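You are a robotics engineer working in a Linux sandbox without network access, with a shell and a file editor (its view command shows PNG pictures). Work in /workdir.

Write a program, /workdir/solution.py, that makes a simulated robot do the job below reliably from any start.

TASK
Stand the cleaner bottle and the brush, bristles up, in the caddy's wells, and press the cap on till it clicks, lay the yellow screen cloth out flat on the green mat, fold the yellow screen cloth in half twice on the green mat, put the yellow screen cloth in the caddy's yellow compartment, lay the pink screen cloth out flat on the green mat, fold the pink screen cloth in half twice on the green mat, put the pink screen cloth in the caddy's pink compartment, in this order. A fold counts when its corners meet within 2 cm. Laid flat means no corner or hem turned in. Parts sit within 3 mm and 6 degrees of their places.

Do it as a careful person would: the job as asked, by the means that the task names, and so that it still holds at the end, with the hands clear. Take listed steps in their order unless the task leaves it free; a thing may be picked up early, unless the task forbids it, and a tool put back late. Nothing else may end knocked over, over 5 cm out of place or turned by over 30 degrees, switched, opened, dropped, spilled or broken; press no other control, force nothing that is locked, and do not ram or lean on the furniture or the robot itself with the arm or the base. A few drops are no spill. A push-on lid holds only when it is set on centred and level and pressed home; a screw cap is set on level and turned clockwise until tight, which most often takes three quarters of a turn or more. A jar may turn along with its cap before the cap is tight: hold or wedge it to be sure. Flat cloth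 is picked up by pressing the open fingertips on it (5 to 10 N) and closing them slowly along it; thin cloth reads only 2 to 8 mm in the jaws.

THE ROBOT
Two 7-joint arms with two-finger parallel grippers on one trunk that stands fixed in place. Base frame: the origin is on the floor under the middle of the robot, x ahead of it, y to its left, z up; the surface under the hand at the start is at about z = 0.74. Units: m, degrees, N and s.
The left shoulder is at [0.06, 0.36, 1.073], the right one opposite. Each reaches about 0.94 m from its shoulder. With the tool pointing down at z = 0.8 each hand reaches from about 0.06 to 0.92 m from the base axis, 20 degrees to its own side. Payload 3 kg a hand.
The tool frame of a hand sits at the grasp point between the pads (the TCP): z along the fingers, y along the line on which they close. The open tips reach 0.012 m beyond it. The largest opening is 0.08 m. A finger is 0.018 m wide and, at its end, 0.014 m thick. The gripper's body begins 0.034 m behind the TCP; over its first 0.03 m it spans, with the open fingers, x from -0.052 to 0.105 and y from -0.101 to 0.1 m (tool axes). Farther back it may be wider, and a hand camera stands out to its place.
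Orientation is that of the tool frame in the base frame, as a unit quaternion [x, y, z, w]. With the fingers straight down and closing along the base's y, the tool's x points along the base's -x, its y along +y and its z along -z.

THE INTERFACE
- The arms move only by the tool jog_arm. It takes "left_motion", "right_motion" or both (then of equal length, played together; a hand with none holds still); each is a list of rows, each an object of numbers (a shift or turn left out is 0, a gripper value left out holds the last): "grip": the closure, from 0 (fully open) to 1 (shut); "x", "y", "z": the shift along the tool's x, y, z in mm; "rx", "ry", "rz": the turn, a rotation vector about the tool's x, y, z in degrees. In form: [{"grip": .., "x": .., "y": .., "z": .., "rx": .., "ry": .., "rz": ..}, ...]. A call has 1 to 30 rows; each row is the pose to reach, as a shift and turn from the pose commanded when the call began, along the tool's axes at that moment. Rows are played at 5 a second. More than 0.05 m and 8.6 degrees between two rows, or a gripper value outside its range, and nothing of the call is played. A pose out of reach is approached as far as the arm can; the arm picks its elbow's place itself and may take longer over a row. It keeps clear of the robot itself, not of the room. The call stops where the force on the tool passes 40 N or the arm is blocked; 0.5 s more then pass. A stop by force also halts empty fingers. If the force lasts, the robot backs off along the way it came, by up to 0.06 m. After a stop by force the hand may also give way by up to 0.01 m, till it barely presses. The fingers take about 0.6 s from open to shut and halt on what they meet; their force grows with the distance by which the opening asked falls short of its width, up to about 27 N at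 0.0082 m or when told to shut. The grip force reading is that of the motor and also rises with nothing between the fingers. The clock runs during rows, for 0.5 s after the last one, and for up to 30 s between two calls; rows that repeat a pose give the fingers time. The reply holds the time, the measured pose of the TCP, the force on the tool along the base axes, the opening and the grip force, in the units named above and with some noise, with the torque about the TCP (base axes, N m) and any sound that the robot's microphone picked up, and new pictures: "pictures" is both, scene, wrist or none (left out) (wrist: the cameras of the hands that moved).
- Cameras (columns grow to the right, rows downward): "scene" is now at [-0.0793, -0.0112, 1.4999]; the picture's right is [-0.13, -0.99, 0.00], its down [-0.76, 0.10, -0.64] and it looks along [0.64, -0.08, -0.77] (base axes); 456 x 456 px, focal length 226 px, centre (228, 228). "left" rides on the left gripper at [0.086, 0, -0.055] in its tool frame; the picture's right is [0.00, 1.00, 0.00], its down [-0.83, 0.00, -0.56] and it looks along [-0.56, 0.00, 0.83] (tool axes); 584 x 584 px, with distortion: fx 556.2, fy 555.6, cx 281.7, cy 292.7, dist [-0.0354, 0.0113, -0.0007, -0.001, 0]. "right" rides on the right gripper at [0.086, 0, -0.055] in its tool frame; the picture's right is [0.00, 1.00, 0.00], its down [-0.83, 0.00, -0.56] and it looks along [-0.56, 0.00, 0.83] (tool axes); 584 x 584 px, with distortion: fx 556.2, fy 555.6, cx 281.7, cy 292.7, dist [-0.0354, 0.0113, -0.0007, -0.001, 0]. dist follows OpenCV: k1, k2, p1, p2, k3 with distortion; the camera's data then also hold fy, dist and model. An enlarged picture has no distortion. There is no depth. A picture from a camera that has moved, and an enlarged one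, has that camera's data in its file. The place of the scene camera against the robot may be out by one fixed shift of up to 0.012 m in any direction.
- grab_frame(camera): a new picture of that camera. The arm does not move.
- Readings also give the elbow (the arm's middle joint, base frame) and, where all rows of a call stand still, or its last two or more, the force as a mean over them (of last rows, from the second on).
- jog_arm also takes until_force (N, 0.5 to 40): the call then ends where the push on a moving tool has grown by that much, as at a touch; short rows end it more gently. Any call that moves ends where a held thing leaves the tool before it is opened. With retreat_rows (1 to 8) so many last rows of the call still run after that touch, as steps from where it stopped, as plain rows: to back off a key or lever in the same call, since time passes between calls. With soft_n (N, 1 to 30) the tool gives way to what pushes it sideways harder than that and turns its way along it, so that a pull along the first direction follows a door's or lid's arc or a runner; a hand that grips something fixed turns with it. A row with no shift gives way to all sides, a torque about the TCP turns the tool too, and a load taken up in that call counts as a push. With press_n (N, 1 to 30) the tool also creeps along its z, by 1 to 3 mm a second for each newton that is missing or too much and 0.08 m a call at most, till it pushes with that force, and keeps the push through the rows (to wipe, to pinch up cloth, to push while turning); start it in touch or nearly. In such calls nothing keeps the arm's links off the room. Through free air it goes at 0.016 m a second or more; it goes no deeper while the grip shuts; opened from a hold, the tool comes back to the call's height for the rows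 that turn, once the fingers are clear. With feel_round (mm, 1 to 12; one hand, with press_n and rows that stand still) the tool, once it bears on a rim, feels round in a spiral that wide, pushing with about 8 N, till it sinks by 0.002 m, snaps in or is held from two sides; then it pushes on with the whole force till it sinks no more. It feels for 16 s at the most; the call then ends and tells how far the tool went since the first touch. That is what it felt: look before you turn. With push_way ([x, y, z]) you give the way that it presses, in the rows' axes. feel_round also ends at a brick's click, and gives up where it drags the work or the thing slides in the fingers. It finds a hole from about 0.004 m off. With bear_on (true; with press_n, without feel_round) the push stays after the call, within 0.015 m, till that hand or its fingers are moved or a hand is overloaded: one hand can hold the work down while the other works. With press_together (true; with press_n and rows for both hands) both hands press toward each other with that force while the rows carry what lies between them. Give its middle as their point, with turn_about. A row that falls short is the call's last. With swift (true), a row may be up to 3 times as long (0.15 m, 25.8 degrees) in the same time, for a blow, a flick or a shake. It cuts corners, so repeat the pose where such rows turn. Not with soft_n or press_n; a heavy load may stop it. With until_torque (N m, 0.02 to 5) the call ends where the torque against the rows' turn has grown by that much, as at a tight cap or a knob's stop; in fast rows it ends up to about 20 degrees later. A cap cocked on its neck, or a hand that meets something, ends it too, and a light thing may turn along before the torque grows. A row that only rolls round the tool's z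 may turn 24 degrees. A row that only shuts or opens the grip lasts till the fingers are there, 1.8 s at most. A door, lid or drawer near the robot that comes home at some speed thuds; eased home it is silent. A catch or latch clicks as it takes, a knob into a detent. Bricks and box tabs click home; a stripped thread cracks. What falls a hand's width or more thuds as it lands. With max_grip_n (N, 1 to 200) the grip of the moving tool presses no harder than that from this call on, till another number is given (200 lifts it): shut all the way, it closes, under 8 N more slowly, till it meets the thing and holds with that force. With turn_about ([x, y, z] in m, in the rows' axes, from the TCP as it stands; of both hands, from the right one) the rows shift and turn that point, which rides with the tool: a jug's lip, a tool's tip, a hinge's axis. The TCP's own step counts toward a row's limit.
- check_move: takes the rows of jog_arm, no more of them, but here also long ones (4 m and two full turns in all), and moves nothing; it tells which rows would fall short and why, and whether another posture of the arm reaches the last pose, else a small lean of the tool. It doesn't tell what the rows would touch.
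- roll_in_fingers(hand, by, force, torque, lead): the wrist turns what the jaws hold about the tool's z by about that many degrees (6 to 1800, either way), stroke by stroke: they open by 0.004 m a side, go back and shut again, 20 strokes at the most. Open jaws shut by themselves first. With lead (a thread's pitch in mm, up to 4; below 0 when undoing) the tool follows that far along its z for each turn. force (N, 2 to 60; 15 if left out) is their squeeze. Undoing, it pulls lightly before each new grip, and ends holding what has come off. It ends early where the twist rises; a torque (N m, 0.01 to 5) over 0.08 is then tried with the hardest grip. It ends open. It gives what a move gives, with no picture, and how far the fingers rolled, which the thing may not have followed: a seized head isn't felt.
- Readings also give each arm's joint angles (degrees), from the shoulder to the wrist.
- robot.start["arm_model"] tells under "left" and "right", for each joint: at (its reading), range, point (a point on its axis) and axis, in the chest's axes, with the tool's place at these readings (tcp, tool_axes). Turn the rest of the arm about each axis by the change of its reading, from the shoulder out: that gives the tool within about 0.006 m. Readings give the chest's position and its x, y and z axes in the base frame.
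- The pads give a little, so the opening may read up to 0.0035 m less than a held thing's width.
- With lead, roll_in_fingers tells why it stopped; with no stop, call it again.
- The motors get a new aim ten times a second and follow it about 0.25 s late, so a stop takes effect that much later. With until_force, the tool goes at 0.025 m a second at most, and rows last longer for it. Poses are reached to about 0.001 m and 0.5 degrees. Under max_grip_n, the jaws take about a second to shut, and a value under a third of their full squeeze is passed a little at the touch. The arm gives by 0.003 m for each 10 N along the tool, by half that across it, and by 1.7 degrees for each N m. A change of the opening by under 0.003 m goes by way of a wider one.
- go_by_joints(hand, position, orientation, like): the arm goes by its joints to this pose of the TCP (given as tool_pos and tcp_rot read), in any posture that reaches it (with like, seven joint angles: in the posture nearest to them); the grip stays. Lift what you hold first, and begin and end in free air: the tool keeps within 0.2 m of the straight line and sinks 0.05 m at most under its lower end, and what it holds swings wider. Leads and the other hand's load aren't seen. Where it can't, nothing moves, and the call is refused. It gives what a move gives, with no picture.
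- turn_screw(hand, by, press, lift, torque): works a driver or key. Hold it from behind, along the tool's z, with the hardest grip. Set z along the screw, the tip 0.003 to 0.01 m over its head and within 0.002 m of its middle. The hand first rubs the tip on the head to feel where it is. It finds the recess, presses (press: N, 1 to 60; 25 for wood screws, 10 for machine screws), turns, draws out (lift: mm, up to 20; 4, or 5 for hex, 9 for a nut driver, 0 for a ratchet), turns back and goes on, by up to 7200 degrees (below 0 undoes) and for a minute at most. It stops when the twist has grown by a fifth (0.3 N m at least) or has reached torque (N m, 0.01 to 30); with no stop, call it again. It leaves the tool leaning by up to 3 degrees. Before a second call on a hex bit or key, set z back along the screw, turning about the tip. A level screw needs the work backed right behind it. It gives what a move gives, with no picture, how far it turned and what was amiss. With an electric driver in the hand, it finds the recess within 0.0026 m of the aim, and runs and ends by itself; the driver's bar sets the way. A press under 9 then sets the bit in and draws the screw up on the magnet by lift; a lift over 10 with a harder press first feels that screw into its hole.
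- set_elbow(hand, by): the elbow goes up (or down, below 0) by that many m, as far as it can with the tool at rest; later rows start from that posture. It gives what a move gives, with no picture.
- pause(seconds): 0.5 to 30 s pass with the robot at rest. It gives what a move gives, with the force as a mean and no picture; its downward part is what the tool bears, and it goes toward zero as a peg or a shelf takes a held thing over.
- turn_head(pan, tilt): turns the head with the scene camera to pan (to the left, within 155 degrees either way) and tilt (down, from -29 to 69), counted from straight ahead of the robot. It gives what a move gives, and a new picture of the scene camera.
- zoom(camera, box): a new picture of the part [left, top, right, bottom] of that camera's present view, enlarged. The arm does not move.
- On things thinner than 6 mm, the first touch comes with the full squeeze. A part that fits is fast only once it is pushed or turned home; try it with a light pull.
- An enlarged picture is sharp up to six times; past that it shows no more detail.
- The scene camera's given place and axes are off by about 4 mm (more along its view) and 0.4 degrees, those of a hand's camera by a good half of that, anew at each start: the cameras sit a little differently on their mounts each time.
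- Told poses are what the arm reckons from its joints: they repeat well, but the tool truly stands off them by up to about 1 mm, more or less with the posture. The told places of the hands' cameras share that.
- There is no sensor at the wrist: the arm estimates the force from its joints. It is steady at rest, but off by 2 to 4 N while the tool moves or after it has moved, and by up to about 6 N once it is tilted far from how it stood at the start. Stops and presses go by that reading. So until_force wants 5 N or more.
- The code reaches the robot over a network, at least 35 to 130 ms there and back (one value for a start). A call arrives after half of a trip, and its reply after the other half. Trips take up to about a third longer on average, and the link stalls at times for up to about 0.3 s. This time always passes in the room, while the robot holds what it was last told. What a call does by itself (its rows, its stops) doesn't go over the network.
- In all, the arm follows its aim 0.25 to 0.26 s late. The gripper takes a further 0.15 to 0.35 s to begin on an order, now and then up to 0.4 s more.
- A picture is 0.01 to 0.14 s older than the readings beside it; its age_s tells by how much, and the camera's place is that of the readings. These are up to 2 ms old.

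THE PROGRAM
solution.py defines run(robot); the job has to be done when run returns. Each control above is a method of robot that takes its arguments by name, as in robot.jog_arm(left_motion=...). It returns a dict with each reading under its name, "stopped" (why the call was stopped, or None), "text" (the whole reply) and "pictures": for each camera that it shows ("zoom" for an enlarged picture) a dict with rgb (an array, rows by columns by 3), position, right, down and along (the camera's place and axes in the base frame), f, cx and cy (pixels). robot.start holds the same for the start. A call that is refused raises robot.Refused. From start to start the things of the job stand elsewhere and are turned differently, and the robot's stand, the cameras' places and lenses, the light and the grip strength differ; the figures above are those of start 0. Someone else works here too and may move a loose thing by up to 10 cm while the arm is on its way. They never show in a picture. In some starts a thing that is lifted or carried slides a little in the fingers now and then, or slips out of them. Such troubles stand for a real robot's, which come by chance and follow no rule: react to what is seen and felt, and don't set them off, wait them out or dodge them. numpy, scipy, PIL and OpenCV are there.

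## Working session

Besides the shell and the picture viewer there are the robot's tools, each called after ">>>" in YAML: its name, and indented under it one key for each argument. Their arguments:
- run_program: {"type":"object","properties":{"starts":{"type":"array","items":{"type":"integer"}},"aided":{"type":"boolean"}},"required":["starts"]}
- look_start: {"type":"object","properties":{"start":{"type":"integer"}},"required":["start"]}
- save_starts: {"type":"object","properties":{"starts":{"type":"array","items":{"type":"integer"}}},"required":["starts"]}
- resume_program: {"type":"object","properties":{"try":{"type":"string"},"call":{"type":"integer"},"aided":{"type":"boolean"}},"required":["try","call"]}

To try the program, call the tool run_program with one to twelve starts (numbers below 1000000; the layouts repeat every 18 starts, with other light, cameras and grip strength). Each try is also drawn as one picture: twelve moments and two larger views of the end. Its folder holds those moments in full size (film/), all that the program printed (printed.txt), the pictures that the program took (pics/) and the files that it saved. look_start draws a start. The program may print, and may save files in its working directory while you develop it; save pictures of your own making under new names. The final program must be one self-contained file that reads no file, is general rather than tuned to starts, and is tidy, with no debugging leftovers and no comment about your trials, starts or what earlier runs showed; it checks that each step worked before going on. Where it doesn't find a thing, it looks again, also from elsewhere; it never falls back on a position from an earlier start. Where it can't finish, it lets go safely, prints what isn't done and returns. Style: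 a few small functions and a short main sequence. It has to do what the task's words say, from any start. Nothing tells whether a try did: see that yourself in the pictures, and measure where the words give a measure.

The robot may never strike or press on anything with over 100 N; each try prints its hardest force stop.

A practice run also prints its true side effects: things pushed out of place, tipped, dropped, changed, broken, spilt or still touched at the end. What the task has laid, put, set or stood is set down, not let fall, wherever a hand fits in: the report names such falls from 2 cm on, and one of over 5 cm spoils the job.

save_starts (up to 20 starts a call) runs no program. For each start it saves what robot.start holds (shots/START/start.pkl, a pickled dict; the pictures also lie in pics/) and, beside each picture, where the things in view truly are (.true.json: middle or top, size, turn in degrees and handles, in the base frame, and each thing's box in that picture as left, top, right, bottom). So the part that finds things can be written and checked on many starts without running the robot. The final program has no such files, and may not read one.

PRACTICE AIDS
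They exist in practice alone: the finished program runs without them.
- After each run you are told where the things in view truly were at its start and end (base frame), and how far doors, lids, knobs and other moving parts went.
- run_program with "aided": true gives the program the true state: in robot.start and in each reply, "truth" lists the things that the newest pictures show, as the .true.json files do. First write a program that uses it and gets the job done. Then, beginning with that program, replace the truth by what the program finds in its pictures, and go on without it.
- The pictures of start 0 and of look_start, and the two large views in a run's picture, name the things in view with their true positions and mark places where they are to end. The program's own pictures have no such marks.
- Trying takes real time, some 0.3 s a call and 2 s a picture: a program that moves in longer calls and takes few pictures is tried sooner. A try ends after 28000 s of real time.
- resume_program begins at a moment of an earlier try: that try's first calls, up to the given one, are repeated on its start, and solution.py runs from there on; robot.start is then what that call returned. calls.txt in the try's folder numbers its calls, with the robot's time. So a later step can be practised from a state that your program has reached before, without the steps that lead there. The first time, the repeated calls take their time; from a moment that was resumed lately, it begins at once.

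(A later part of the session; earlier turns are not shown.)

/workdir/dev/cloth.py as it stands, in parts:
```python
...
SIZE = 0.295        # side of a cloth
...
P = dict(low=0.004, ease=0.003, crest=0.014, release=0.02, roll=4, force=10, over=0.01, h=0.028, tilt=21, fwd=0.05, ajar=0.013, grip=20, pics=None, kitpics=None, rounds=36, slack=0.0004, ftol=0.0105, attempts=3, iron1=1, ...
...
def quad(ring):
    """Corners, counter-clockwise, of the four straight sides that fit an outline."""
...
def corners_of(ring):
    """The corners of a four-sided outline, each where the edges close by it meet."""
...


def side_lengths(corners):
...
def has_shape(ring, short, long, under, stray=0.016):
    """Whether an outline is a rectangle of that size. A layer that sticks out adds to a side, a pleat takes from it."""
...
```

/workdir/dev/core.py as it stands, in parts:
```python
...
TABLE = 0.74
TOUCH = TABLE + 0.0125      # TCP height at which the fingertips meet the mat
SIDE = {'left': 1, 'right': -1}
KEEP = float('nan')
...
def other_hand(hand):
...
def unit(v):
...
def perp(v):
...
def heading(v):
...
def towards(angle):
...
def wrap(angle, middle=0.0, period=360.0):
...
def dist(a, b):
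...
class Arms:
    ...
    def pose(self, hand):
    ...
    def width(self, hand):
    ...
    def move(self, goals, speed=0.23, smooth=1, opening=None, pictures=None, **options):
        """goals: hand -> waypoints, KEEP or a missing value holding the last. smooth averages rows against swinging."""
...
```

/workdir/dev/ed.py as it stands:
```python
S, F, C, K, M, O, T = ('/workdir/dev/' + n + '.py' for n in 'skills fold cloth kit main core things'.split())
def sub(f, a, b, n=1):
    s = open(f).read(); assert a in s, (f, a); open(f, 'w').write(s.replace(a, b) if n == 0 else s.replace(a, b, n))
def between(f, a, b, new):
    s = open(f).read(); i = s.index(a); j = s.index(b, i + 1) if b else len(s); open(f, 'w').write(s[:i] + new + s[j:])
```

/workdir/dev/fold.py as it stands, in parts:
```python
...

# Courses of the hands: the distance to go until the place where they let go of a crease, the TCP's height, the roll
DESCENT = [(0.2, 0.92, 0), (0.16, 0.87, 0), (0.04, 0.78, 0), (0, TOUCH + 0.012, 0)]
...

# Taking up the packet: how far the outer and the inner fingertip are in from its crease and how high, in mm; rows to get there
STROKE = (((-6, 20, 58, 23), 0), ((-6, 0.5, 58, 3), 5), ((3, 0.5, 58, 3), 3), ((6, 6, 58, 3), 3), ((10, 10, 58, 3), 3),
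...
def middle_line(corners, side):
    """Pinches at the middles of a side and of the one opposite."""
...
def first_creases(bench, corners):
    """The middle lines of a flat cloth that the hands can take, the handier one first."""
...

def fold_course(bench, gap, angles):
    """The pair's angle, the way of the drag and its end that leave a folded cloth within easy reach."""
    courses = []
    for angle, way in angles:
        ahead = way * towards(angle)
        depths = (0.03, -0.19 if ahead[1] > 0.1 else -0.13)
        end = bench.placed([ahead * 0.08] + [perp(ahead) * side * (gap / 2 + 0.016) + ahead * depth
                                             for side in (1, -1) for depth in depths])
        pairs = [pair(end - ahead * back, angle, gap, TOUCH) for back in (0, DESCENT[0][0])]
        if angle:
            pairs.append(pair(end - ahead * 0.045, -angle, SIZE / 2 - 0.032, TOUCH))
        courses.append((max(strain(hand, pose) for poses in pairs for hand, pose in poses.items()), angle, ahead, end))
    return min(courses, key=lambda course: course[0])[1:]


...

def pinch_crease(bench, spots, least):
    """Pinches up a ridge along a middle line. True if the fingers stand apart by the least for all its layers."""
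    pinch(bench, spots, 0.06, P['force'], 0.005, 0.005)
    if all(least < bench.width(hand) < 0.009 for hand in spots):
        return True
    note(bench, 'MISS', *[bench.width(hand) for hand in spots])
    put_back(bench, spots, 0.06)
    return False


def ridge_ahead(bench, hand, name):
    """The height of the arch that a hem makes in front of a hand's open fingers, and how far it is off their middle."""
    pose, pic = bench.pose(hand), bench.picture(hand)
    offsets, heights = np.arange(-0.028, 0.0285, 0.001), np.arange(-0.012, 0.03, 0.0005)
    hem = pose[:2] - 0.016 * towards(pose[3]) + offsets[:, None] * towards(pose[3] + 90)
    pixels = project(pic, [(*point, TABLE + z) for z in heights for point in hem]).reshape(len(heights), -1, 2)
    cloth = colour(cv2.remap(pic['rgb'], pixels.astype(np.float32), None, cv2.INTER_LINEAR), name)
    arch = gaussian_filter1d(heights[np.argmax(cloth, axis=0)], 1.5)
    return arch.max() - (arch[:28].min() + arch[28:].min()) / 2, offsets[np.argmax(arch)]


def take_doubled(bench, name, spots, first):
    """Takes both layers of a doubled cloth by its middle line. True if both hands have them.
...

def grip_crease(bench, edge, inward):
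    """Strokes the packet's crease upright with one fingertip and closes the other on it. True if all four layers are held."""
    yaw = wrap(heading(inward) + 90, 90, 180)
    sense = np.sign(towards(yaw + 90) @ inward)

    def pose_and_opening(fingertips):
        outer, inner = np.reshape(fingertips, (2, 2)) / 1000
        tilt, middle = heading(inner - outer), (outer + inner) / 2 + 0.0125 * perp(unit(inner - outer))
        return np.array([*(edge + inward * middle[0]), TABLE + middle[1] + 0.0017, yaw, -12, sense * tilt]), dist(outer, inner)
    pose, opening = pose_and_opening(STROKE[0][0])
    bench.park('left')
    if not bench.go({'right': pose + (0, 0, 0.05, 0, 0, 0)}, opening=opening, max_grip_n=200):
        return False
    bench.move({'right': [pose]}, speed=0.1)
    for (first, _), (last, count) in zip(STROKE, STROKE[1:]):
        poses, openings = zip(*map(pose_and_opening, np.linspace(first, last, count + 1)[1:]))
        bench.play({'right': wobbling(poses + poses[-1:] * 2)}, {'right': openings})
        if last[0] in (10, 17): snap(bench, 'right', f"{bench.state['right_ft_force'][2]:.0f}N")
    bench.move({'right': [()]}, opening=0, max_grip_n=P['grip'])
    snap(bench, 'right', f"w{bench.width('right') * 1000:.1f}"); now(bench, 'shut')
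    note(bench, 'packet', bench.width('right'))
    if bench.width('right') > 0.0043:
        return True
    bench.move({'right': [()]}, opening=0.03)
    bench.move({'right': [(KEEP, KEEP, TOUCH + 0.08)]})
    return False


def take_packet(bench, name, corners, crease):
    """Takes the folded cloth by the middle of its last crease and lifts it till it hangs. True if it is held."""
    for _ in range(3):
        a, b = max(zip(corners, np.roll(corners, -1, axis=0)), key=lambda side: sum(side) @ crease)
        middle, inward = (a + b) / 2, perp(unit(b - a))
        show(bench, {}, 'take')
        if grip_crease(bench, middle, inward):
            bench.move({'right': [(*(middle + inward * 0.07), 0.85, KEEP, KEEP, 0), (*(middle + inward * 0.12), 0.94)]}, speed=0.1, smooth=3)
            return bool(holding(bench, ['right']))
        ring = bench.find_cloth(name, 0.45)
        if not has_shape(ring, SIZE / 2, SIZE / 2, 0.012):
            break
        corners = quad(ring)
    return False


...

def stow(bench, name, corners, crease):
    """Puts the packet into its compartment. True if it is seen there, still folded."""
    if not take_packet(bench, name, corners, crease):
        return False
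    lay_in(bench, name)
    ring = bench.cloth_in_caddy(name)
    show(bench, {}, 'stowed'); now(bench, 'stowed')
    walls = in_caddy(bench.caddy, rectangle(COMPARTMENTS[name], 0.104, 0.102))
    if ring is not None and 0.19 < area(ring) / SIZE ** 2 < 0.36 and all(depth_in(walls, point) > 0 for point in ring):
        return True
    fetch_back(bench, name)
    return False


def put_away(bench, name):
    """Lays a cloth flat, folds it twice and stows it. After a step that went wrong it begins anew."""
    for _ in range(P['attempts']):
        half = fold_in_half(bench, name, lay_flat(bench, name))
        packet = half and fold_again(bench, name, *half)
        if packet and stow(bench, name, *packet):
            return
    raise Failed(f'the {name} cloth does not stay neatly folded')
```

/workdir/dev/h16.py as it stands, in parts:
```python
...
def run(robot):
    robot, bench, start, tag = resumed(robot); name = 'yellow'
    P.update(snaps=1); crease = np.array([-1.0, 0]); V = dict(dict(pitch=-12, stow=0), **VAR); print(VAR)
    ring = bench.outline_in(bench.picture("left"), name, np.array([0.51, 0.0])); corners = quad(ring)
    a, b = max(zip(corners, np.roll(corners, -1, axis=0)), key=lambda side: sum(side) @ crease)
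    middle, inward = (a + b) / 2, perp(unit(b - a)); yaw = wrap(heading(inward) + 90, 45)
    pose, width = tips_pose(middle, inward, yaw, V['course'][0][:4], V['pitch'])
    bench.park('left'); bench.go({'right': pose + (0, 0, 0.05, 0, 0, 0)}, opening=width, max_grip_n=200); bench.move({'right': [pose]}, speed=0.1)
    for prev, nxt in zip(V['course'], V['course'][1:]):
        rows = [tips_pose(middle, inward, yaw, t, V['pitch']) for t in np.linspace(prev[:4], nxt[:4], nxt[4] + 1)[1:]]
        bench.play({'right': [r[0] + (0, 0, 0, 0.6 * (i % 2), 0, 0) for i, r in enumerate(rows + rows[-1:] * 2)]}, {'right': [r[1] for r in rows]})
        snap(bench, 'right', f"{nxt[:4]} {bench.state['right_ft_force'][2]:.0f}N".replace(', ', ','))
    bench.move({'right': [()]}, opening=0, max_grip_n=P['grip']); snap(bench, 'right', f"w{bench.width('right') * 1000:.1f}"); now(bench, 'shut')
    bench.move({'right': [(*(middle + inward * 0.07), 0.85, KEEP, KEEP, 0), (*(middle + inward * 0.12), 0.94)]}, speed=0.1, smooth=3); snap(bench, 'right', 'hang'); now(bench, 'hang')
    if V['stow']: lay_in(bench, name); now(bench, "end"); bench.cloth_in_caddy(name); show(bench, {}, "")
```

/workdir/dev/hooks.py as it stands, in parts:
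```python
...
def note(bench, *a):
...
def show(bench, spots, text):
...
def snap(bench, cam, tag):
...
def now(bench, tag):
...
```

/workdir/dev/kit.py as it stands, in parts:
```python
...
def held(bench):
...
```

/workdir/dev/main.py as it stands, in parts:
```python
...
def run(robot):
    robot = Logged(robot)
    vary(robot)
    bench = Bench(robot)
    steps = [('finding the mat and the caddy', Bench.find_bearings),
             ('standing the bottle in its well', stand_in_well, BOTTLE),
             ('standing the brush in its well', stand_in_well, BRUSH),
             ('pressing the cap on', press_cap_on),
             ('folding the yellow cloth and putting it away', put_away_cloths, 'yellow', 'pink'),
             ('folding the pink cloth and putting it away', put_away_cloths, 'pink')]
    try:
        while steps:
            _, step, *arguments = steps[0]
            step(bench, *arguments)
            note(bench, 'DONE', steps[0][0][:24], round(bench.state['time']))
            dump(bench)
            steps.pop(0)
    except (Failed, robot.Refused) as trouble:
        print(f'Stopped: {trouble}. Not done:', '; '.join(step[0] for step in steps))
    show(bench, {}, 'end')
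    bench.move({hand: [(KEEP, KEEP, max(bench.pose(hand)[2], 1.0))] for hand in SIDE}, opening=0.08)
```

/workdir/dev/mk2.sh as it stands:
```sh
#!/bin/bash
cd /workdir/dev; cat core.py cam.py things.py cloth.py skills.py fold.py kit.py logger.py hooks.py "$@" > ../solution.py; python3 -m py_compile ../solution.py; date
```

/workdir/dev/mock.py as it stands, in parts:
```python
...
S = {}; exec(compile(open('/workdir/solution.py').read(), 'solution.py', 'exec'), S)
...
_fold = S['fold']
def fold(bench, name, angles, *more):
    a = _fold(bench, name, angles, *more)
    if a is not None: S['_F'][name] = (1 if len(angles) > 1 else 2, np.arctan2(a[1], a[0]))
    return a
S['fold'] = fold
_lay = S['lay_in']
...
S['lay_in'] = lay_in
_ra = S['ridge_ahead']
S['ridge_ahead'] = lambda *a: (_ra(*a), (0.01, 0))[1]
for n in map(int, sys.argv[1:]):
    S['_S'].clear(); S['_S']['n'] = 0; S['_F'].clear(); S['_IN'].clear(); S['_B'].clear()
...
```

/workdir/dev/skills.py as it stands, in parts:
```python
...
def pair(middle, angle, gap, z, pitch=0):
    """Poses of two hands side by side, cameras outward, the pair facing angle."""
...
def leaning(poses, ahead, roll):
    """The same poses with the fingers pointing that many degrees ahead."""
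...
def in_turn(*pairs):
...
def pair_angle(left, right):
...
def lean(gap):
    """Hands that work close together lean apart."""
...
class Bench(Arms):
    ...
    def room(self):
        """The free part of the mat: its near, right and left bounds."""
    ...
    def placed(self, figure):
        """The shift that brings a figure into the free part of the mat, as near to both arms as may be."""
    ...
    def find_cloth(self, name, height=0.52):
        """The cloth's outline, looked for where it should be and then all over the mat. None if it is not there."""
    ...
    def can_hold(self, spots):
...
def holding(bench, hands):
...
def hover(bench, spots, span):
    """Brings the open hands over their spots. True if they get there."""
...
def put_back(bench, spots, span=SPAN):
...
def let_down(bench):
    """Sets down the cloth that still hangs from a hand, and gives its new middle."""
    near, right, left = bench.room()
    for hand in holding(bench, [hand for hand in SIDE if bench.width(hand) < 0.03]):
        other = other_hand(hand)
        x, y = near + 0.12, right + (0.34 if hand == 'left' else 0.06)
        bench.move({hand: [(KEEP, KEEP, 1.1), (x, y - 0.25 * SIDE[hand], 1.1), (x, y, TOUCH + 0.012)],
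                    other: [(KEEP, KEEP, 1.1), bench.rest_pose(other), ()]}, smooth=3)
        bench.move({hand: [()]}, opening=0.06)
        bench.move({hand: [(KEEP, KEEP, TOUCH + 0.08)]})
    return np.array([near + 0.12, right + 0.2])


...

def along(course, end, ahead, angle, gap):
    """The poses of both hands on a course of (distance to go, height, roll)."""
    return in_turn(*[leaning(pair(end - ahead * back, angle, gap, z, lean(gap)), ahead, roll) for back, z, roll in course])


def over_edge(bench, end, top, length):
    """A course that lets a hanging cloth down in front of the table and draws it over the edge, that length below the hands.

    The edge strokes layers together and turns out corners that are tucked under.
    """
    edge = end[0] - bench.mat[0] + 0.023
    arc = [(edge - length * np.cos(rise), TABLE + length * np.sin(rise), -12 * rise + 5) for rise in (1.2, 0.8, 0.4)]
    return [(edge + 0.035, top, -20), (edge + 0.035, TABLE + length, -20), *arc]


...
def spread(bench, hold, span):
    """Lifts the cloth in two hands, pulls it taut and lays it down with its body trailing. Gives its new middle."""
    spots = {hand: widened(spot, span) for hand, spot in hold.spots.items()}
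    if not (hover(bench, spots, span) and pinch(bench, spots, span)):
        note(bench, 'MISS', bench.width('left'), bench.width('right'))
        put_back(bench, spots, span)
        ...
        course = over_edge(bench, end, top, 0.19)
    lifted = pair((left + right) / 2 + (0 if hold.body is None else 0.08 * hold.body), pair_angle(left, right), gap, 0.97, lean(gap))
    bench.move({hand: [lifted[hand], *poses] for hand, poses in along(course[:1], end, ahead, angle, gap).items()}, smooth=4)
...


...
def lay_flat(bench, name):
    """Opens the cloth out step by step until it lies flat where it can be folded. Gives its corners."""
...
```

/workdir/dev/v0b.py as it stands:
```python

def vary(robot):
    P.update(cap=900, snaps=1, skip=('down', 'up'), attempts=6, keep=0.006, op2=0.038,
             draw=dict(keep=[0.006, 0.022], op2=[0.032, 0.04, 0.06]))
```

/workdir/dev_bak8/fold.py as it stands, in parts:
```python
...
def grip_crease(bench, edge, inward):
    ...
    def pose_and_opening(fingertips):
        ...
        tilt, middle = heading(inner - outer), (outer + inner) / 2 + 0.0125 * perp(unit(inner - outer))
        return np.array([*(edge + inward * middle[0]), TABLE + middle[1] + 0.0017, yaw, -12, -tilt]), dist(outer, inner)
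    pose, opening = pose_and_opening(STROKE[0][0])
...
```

```bash
cd /workdir; cat dev/kit.py; sed -n 40,400p dev/cloth.py
```

```text
# ---------------------------------------------------------------- bottle, brush and cap

HOVER = FLOOR + 0.155       # TCP height from which the fingers clear every part
VIEWS = ((0.44, 90, -10), (0.36, 50, 8), (0.36, 115, 8), (0.4, 10, -10))       # height, yaw, pitch
ASIDE = sorted((0.0027 * (i * towards(0) + j * towards(60)) for i, j in product(range(-2, 3), repeat=2)), key=np.linalg.norm)


def height_of(part):
    return part.sections[-1][2] / 1000


def in_well(bench, part, place):
    return dist(place, bench.well(part)) < 0.012


def parts_seen(bench, pic):
    """The parts that stand upright, by name."""
    pic, found, behind = balanced(pic, bench.caddy), {}, []
    for part in (BOTTLE, BRUSH, CAP):
        shapes = [part, sunk(part)] if part.well else [part]
        sights = [sight(pic, shape, bench.caddy, behind) for shape in shapes]
        sights = [s for s, shape in zip(sights, shapes) if s and s.match > 0.6
                  and (not part.well or (shape is not part) == in_well(bench, part, s.foot))]
        if sights:
            found[part.name] = sights[0].foot
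            behind.append(painted(pic, part, sights[0].foot, UP))
    check(bench, 'parts', found)
    bench.places.update(found)
    return found


def survey(bench, wanted):
    """Looks over the caddy, from one side after another until the wanted part is seen. Gives its place."""
    for view in VIEWS:
        found = parts_seen(bench, bench.look_at_caddy(*view))
        if wanted.name in found:
            return found[wanted.name]
    raise Failed(f'the {wanted.name} is not to be seen standing')


def others_than(bench, part):
    """Place and top of the other tall parts."""
    return [(bench.places[other.name][:2], FLOOR + height_of(other)) for other in (BOTTLE, BRUSH)
            if other is not part and other.name in bench.places]


def free_yaw(bench, part, place):
    """The hand's heading that keeps it clear of taller parts, and its fingers of the caddy's walls."""
    z = place[2] + part.grip_height
    taller = [at - place[:2] for at, top in others_than(bench, part) if top > z + 0.025]
    walls = [in_caddy(bench.caddy, rectangle(middle, 0.096, 0.094)) for middle in COMPARTMENTS.values() if z < RIM + 0.015]

    def clearance(yaw):
        ahead, across = towards(yaw), towards(yaw + 90)
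        gaps = [max(way @ ahead - 0.052, -way @ ahead - 0.105, abs(way @ across) - 0.101) - 0.013 for way in taller]
        gaps += [abs(depth_in(wall, place[:2] + across * offset)) - 0.012 for wall in walls for offset in (-0.03, 0.03)]
        return min(gaps + [0.02]) - abs(yaw - 90) * 1e-5
    return max(range(0, 161, 10), key=clearance)


def held(bench):
    return bench.width('right') > 0.008


def take(bench, part):
    """Takes a standing part from above, after a last look from close by. True if it is in the fingers."""
    for _ in range(3):
        place = bench.places[part.name]
        bench.move({'right': [(*place[:2], HOVER, free_yaw(bench, part, place), 0, 0)]}, opening=0.08, pictures='wrist')
        if part.name not in parts_seen(bench, bench.picture('right')):
            return False
        if dist(place, bench.places[part.name]) < 0.015:
            break
    place = bench.places[part.name]
    reply = bench.move({'right': [(*place[:2], HOVER - 0.005), (*place[:2], FLOOR + part.grip_height)]},
                       speed=0.1, opening=part.grip_width + 0.018)
    if not reply['stopped']:
        bench.move({'right': [()]}, opening=0, max_grip_n=200)
    if abs(bench.width('right') - part.grip_width) < 0.006:
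        return True
    let_go(bench, part)
    return False


def let_go(bench, part):
    bench.move({'right': [()]}, opening=part.grip_width + 0.018)
    bench.move({'right': [(KEEP, KEEP, max(HOVER, bench.pose('right')[2] + 0.04))]})


def carry(bench, part, goal, over):
    """Brings the held part over the goal, its foot just above the height over and the parts on its way."""
    way = np.linspace(bench.pose('right')[:2], goal[:2], 20)
    tops = [top for at, top in others_than(bench, part) if np.linalg.norm(way - at, axis=1).min() < 0.06]
    z = max(over, *tops, RIM) + 0.014 + part.grip_height
    bench.move({'right': [(KEEP, KEEP, z), (*goal[:2], z, free_yaw(bench, part, goal))]}, speed=0.12, smooth=2, pictures=P['kitpics'])


def lower(bench, part, z):
    """Lowers the held part until it bears on something. Gives how far its foot then is above z."""
    bench.move({'right': [(KEEP, KEEP, z + part.grip_height - 0.003)]}, speed=0.025, until_force=6)
    note(bench, 'lowered', round(bench.pose('right')[2] - part.grip_height - z, 4), bench.state.get('heard'))
    return bench.pose('right')[2] - part.grip_height - z


def fit(bench, part, goal, over, sits):
    """Tries the held part at the goal and round about it until it sits; else it is put back. Then it is let go."""
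    origin, done = bench.places[part.name], False
    carry(bench, part, goal, over)
    for aside in ASIDE[:19 if part.well else 7]:
        if not held(bench):
            break
        if aside.any():
            z = max(bench.pose('right')[2], over + part.grip_height) + 0.006
            bench.move({'right': [(KEEP, KEEP, z), goal[:2] + aside]}, speed=0.05)
        done = held(bench) and sits(lower(bench, part, goal[2]))
        if done:
            break
    if held(bench) and not done:
        carry(bench, part, origin, over)
        lower(bench, part, FLOOR)
    let_go(bench, part)
    return done


def stand_in_well(bench, part):
    for _ in range(6):
        if in_well(bench, part, survey(bench, part)):
            return
        if take(bench, part):
            fit(bench, part, np.r_[bench.well(part), FLOOR], RIM, lambda gap: gap < 0.02 and held(bench))
    raise Failed(f'the {part.name} does not go into its well')


def press_cap_on(bench):
    def clicks(_):
        if 'snap' not in bench.sounds and held(bench):
            bench.play({'right': [bench.pose('right')] * 5}, press_n=25, feel_round=5)
            note(bench, 'felt', round(bench.pose('right')[2] - CAP.grip_height - FLOOR - 0.09, 4), bench.state.get('heard'))
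        return 'snap' in bench.sounds

    for _ in range(5):
        survey(bench, CAP)
        bench.sounds = ''
        if take(bench, CAP) and fit(bench, CAP, bench.places['bottle'] + UP * 0.09, FLOOR + height_of(BOTTLE), clicks):
            return
    raise Failed('the cap does not click on')


def stretch_of(ring, first, last):
    way = 1 if last >= first else -1
    return ring[np.arange(first, last + way, way) % len(ring)]


def bow(part):
    """How far the points of a piece of outline lie to the left of its chord."""
    return cross(unit(part[-1] - part[0]), part - part[0])


def straight_run(ring, index, way):
    """How far the outline goes on from a tip without a marked bend."""
    for count in range(16, 220, 2):
        part = stretch_of(ring, index + 8 * way, index + count * way)
        turn = unit(part[-1] - part[-7]) @ unit(part[-1] - part[0])
        if abs(bow(part)).max() > 0.003 + 0.05 * count * STEP or (turn < 0.7 and abs(bow(part)).max() > 0.007):
            break
    return (count - 6) * STEP


def tips(ring):
    """The outline's convex points; corner tells from 0 to 1 how much one looks like a corner of the cloth."""
    def bend(count):
        before, after = ring - np.roll(ring, count, axis=0), np.roll(ring, -count, axis=0) - ring
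        return np.degrees(np.arctan2(cross(before, after), (before * after).sum(axis=1)))
    turn = (bend(6) + bend(11) + bend(16)) / 3
    found = []
    for i in np.flatnonzero((turn > 28) & (turn == maximum_filter1d(turn, 25, mode='wrap'))):
        sides = [stretch_of(ring, i + 9 * way, i + 30 * way) for way in (-1, 1)]
        edges = [unit(side[-1] - side[0]) for side in sides]
        angle = np.degrees(np.arccos(np.clip(edges[0] @ edges[1], -1, 1)))
        meet = sides[0][0] + edges[0] * cross(sides[1][0] - sides[0][0], edges[1]) / (cross(*edges) + 1e-9)
        crooked = sum(abs(bow(side)).max() for side in sides)
        corner = np.exp(-((angle - 90) / 24) ** 2 - (dist(meet, ring[i]) / 0.028) ** 2) / (1 + (crooked / 0.005) ** 2)
        found.append(Tip(i, meet if corner > 0.3 else ring[i], edges, [straight_run(ring, i, way) for way in (-1, 1)], corner))
    return found


def hem_spot(at, inward):
    """A pinch across a hem. The inner finger stands still and the outer one draws the hem towards it."""
    return Spot(at + inward * (SPAN / 2 + P['over']), heading(inward), inward * SPAN / 2)


def widened(spot, span):
    return Spot(spot.at + spot.shift * (span / SPAN - 1), spot.across, spot.shift * span / SPAN)


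def corner_spot(tip, side):
    edge = tip.edges[side]
    return hem_spot(tip.at + 0.014 * edge, perp(edge) * (1 if side else -1))


def edge_spot(ring, index):
    part = stretch_of(ring, index - 8, index + 8)
    return hem_spot(part[8], perp(unit(part[-1] - part[0])))


def tip_spots(tip):
    """Ways to take hold at a tip. Flat cloth only rises between fingers that close along its threads."""
    if tip.corner > 0.3:
        return [corner_spot(tip, side) for side in (0, 1)]
    inward = unit(tip.edges[0] + tip.edges[1])
    return [Spot(tip.at + 0.028 * inward, heading(inward) + 90, np.zeros(2))]


def by_hand(*spots):
    return dict(zip(SIDE, sorted(spots, key=lambda spot: -spot.at[1])))


def on_cloth(ring, spot):
    return depth_in(ring, spot.at + spot.shift * 1.2) > 0


def corner_holds(ring, found):
    """Two-hand holds at both corners of a hem."""
    for a, b in permutations([tip for tip in found if tip.corner > 0.12], 2):
        hem = stretch_of(ring, a.index, a.index + (b.index - a.index) % len(ring))
        length, waves = len(hem) * STEP, bow(hem)
        if 0.24 < length < SIZE + 0.035 and dist(a.at, b.at) > 0.2 and -0.022 < waves.min() and waves.max() < 0.045:
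            first, second = corner_spot(a, 1), corner_spot(b, 0)
            worth = 3 * np.sqrt(a.corner * b.corner) * np.exp(-((length - SIZE) / 0.05) ** 2) / (1 + np.ptp(waves) / 0.04)
            yield Hold(worth, by_hand(first, second), unit(first.shift + second.shift), None, SIZE - 0.028)


def hem_holds(ring, found):
    """Two-hand holds on a hem: at one of its corners, and as far along it as it lies open."""
    for tip, side in product(found, (0, 1)):
        first, way = corner_spot(tip, side), 2 * side - 1
        if tip.runs[side] < SIZE + 0.02 and on_cloth(ring, first):
            for reach in np.arange(min(tip.runs[side] - 0.025, 0.25), 0.115, -0.02):
                second = edge_spot(ring, tip.index + way * int(reach / STEP))
                spots = by_hand(first, second)
                hand = 'left' if spots['left'] is first else 'right'
                if on_cloth(ring, second):
                    yield Hold((0.1 + 0.9 * tip.corner) * (reach / 0.24) ** 1.5, spots, unit(first.shift), hand, reach)


def cross_holds(ring, found):
    """Two-hand holds at far ends. Opposite corners would only double the cloth into a triangle."""
    for a, b in permutations(found, 2):
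        length = dist(a.at, b.at)
        seconds = tip_spots(b) if length < 0.36 else [edge_spot(ring, b.index + count) for count in (-40, 40)]
        for first, second in product(tip_spots(a), seconds):
            if dist(first.at, second.at) > 0.2:
                yield Hold(min(length, 0.36) * (0.3 + 0.5 * a.corner) * (0.8 + 0.2 * b.corner), by_hand(first, second), None, None, 0.34)


def quad(ring):
    """Corners, counter-clockwise, of the four straight sides that fit an outline."""
    box = cv2.boxPoints(cv2.minAreaRect(ring.astype(np.float32))).astype(float)
    box = box if area(box) > 0 else box[::-1]
    lines = []
    for a, b in zip(box, np.roll(box, -1, axis=0)):
        along = unit(b - a)
        part, depth = (ring - a) @ along / dist(a, b), cross(along, ring - a)
        near = ring[(part > 0.1) & (part < 0.9) & (depth < 0.4 * abs(cross(along, box - a)).max())]
        near = near if len(near) > 5 else np.array([a, b])
        lines.append(cv2.fitLine(near.astype(np.float32) * 1000, cv2.DIST_L1, 0, 0.01, 0.001).ravel())
    return np.array([(p[2:] + p[:2] * cross(q[2:] - p[2:], q[:2]) / (cross(p[:2], q[:2]) + 1e-6)) / 1000
                     for p, q in zip(np.roll(lines, 1, axis=0), lines)])


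def corners_of(ring):
    """The corners of a four-sided outline, each where the edges close by it meet."""
    found = [tip.at for tip in tips(ring) if tip.corner > 0.3]
    return np.array([next((at for at in found if dist(at, corner) < 0.012), corner) for corner in quad(ring)])


def side_lengths(corners):
    return np.linalg.norm(np.roll(corners, -1, axis=0) - corners, axis=1)


def misfit(ring, corners):
    """How far an outline strays from a four-sided figure, a missing corner included."""
    stray = max(abs(depth_in(corners, point)) for point in ring[::2])
    return max(stray, *(np.linalg.norm(ring - corner, axis=1).min() for corner in corners))


def has_shape(ring, short, long, under, stray=0.016):
    """Whether an outline is a rectangle of that size. A layer that sticks out adds to a side, a pleat takes from it."""
    if ring is None:
        return False
    corners = quad(ring)
    sides = side_lengths(corners).reshape(2, 2)
    excess = sides[:, np.argsort(sides.sum(axis=0))] - (short, long)
    return misfit(ring, corners) < stray and -under < excess.min() and excess.max() < 0.0145
```

```bash
cd /workdir; mkdir -p dev_bak9 && cp dev/*.py dev_bak9/ && cat > /tmp/e.py <<'EOF'
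exec(open('/workdir/dev/ed.py').read())
between(F, '# Courses of the hands:', '# Taking up the packet', '''# The fingers' course over a crease that is pressed down: the distance to go until its place, the TCP's height, the roll
IRONING = [(-0.008, TOUCH + 0.025, 0), (-0.022, TOUCH + 0.006, 0), (-0.024, TOUCH + 0.003, 0), (-0.024, TOUCH + 0.02, 0)]

''')
between(F, 'def fold_course', 'def pinch_crease', '''def fold_course(bench, gap, angle):
    """Pairs of poses that draw a doubled cloth over the table's edge and on in a bend by that angle; and where they end."""
    ahead, turns = towards(angle), np.linspace(0, angle, 4)
    bend = [np.sign(angle) * 0.17 * (towards(90) - towards(turn + 90)) for turn in turns]
    end = bend[-1] + ahead * 0.045
    shift = bench.placed([end + ahead * 0.08] + [point + across * side * (gap / 2 + 0.016) for side in (1, -1) for point, across in
                                                 (((-0.057, 0), towards(90)), (end + ahead * 0.03, perp(ahead)), (end - ahead * 0.135, perp(ahead)))])
    pairs = [pair_on(point, shift, towards(0), 0, gap) for point in over_edge(bench, shift, 0.92, 0.105)[:-1]]
    pairs += [pair(shift + point, turn, gap, TABLE + 0.072, lean(gap)) for point, turn in zip(bend, turns)]
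    return pairs + [pair(shift + end, angle, gap, TOUCH + (0.012 if angle < 0 else P['rel2']), lean(gap))], shift + end


def fold(bench, name, angle):
    """Lifts the cloth by the middle line in the hands, so that it hangs double, and lays it down aslant. True if it stays held."""
    left, right = bench.pose('left')[:2], bench.pose('right')[:2]
    gap, ahead = dist(left, right), towards(angle)
    pairs, end = fold_course(bench, gap, angle)
    note(bench, 'held', bench.width('left'), bench.width('right'), angle)
    bench.move(in_turn(pair((left + right) / 2, pair_angle(left, right), gap, 0.92, lean(gap)), pairs[0]), speed=0.12, smooth=4)
    now(bench, 'hang')
    if len(holding(bench, SIDE)) == 2:
        bench.move(in_turn(*pairs[1:]), speed=0.1, smooth=4)
    if len(holding(bench, SIDE)) < 2:
        note(bench, 'LOST', bench.width('left'), bench.width('right'))
        bench.places[name] = let_down(bench)
        return False
    now(bench, 'set')
    if angle == FIRST_FOLD:
        bench.move({hand: [()] for hand in SIDE}, opening=0.03)
        bench.move(along([(0, TOUCH + 0.035, 0)], end, ahead, angle, gap), speed=0.08)
        bench.move({hand: [()] for hand in SIDE}, opening=0.001)
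        bench.move(along(IRONING, end, ahead, angle, gap), speed=0.04)
    bench.move({hand: [()] for hand in SIDE}, opening=0.02 if angle == FIRST_FOLD else P['op2'])
    bench.move({hand: [(KEEP, KEEP, TOUCH + 0.08)] for hand in SIDE}, speed=0.12)
    bench.places[name] = end - ahead * 0.045
    return True


''')
between(F, 'def ridge_ahead', 'def grip_crease', '''def take_doubled(bench, spots):
    """Takes both layers of a doubled cloth by its middle line. True if both hands have them.

    Only at the crease do the layers rise together, so the right hand pinches there and lifts them into a ridge.
    The left one closes loosely round that ridge and follows it out to the open hem.
    """
    draw(bench)
    if not (hover(bench, spots, 0.06) and pinch_crease(bench, {'right': spots['right']}, 0.0033)):
        return False
    crease, hem, low, pitch = spots['right'].at, spots['left'].at, TOUCH + 0.007, bench.pose('left')[4]
    inner = crease + 0.085 * unit(hem - crease)
    bench.move({'right': [(KEEP, KEEP, TOUCH + P['lift'], KEEP, 18)],
                'left': [(*inner, TOUCH + 0.05, KEEP, 15), (*inner, low)]}, speed=0.06)
    snap(bench, 'left', f"l{P['lift'] * 1000:.0f}")
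    bench.move({'left': [()]}, opening=P['slot'])
    snap(bench, 'left', f"s{P['slot'] * 1000:.0f}")
    bench.move({'right': [(KEEP, KEEP, low + 0.004, KEEP, pitch)], 'left': [(*(inner + P['zip'] * (hem - inner)), low, KEEP, pitch)]}, speed=0.04)
    bench.move({'left': [()]}, opening=0, max_grip_n=P['grip'])
    snap(bench, 'left', f"w{bench.width('left') * 1000:.1f} z{P['zip']}")
    if 0.0038 < bench.width('left') < 0.009:
        return True
    note(bench, 'MISS', bench.width('left'), bench.width('right'))
    put_back(bench, spots, 0.07)
    return False


def fold_in_half(bench, name, corners):
    """Folds a flat cloth. Gives the corners of the doubled cloth."""
    spots = first_creases(bench, corners)[0]
    show(bench, spots, 'fold1')
    if hover(bench, spots, 0.06) and pinch_crease(bench, spots, 0.0009) and fold(bench, name, FIRST_FOLD):
        ring = bench.find_cloth(name, 0.45)
        if has_shape(ring, SIZE / 2, SIZE, 0.005):
            return corners_of(ring)
    return None


def fold_again(bench, name, corners):
    """Folds a doubled cloth. Gives the corners of the packet."""
    for _ in range(5):
        spots = middle_line(corners, int(np.argmax(side_lengths(corners)[:2])))
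        if not bench.can_hold(spots):
            break
        show(bench, spots, 'fold2')
        laid = take_doubled(bench, spots) and fold(bench, name, SECOND_FOLD)
        ring = bench.find_cloth(name, 0.45)
        if laid and has_shape(ring, SIZE / 2, SIZE / 2, 0.012):
            return quad(ring)
        if not has_shape(ring, SIZE / 2, SIZE, 0.013):
            break
        corners = corners_of(ring)
    return None


''')
sub(F, "# The fingers' course over", """# The ways in which the creases are laid: both hands get at the first fold's middle line, and the right one at the second's crease
FIRST_FOLD, SECOND_FOLD = -45, 35

# The fingers' course over""")
sub(F, '''    yaw = wrap(heading(inward) + 90, 90, 180)
    sense = np.sign(towards(yaw + 90) @ inward)
''', '''    yaw = wrap(heading(inward) + 90, 45)
''')
sub(F, 'yaw, -12, sense * tilt]', 'yaw, -12, -tilt]')
sub(F, "    if bench.width('right') > 0.0043:", "    if 0.0043 < bench.width('right') < 0.0085:")
sub(F, 'def take_packet(bench, name, corners, crease):', 'def take_packet(bench, name, corners):')
sub(F, 'sum(side) @ crease)', 'sum(side) @ towards(SECOND_FOLD))')
sub(F, 'def stow(bench, name, corners, crease):', 'def stow(bench, name, corners):')
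sub(F, 'take_packet(bench, name, corners, crease):', 'take_packet(bench, name, corners):')
sub(F, '''        half = fold_in_half(bench, name, lay_flat(bench, name))
        packet = half and fold_again(bench, name, *half)
        if packet and stow(bench, name, *packet):
            return
''', '''        corners = lay_flat(bench, name)
        for step in (fold_in_half, fold_again):
            corners = None if corners is None else step(bench, name, corners)
        if corners is not None and stow(bench, name, corners):
            return
''')
between(S, 'def along(', 'def over_edge', '''def pair_on(point, end, ahead, angle, gap):
    """The poses of both hands at a point (distance to go, height, roll) of a straight course."""
    return leaning(pair(end - ahead * point[0], angle, gap, point[1], lean(gap)), ahead, point[2])


def along(course, *line):
    return in_turn(*[pair_on(point, *line) for point in course])


''')
sub(S, "(0 if hold.body is None else 0.08 * hold.body), pair_angle(left, right), gap, 0.97, lean(gap))", "(0 if hold.body is None else 0.1 * hold.body), pair_angle(left, right), gap, 1.025, lean(gap))")
sub(S, '''    near, right, left = bench.room()
    for hand in holding(bench, [hand for hand in SIDE if bench.width(hand) < 0.03]):
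        other = other_hand(hand)
        x, y = near + 0.12, right + (0.34 if hand == 'left' else 0.06)
''', '''    near, right, left = bench.room()
    hands = holding(bench, [hand for hand in SIDE if bench.width(hand) < 0.03])
    if len(hands) == 2:
        bench.move({'right': [()]}, opening=0.06)
    for hand in hands[:1]:
        other = other_hand(hand)
        x, y = near + 0.12, right + (0.34 if hand == 'left' else 0.06)
''')
sub(M, '''        print(f'Stopped: {trouble}. Not done:', '; '.join(step[0] for step in steps))
''', '''        print(f'Stopped: {trouble}. Not done:', '; '.join(step[0] for step in steps))
        if len(steps) < 3:
            let_down(bench)
''')
open('/workdir/dev/v0b.py', 'w').write('''
def vary(robot):
    P.update(cap=620, snaps=1, skip=('down', 'up'), attempts=6, lift=0.035, slot=0.011, zip=1, rel2=0.012, op2=0.03,
             draw=dict(lift=[0.03, 0.045], slot=[0.009, 0.012], zip=[1, 1, 0.0], rel2=[0.012, 0.006], op2=[0.02, 0.035]))
''')
m = '/workdir/dev/mock.py'
between(m, "def fold(bench, name, angles", "S['fold'] = fold", '''def fold(bench, name, angle):
    a = _fold(bench, name, angle)
    if a: S['_F'][name] = (1 if angle < 0 else 2, np.radians(angle))
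    return a
''')
between(m, "_ra = S['ridge_ahead']", "for n in map", '')
EOF
python3 /tmp/e.py && bash dev/mk2.sh main.py v0b.py && cat dev/mockall.sh && bash dev/mockall.sh 2>&1 | cut -c1-330 | tail -24
```

```text
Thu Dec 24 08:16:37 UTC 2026
cd /workdir; sed 's#/tmp/mock#/tmp/mock2#g' dev/mock.py > /tmp/mock_b.py
python3 dev/mock.py 0 1 2 3 4 5 6 7 8 > /tmp/m1.txt 2>&1 & python3 /tmp/mock_b.py 9 10 11 12 13 14 15 16 17 > /tmp/m2.txt 2>&1; wait; cat /tmp/m1.txt /tmp/m2.txt | grep -v WARN | cut -c1-330
0 calls 169 time 374 {}
1 calls 255 time 552 {}
2 calls 173 time 378 {('slide', 'right'): (0.715, [0.75, 0.04, 0.76])}
3 calls 187 time 411 {}
4 calls 197 time 433 {}
5 calls 240 time 530 {('grip_crease', 'right'): (0.716, [0.7, 0.08, 0.76]), ('lay_in', 'right'): (0.736, [0.81, -0.12, 0.94])}
6 calls 219 time 478 {}
Stopped: time cap. Not done: folding the pink cloth and putting it away
7 calls 284 time 630 {}
8 calls 163 time 357 {}
Stopped: the brush is not to be seen standing. Not done: standing the brush in its well; pressing the cap on; folding the yellow cloth and putting it away; folding the pink cloth and putting it away
9 calls 28 time 55 {}
10 calls 212 time 459 {}
11 calls 195 time 424 {}
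Stopped: time cap. Not done: folding the pink cloth and putting it away
12 calls 279 time 623 {('spread', 'right'): (0.725, [0.74, -0.0, 1.1])}
13 calls 174 time 372 {('grip_crease', 'right'): (0.719, [0.69, 0.11, 0.76]), ('take_packet', 'right'): (0.714, [0.68, 0.1, 0.77]), ('lay_in', 'right'): (0.736, [0.77, -0.06, 0.94]), ('spread', 'right'): (0.721, [0.73, 0.02, 1.1])}
14 calls 170 time 367 {}
15 calls 230 time 508 {}
16 calls 231 time 503 {}
Stopped: time cap. Not done: folding the pink cloth and putting it away
17 calls 279 time 630 {('spread', 'right'): (0.714, [0.76, -0.07, 1.1])}
```

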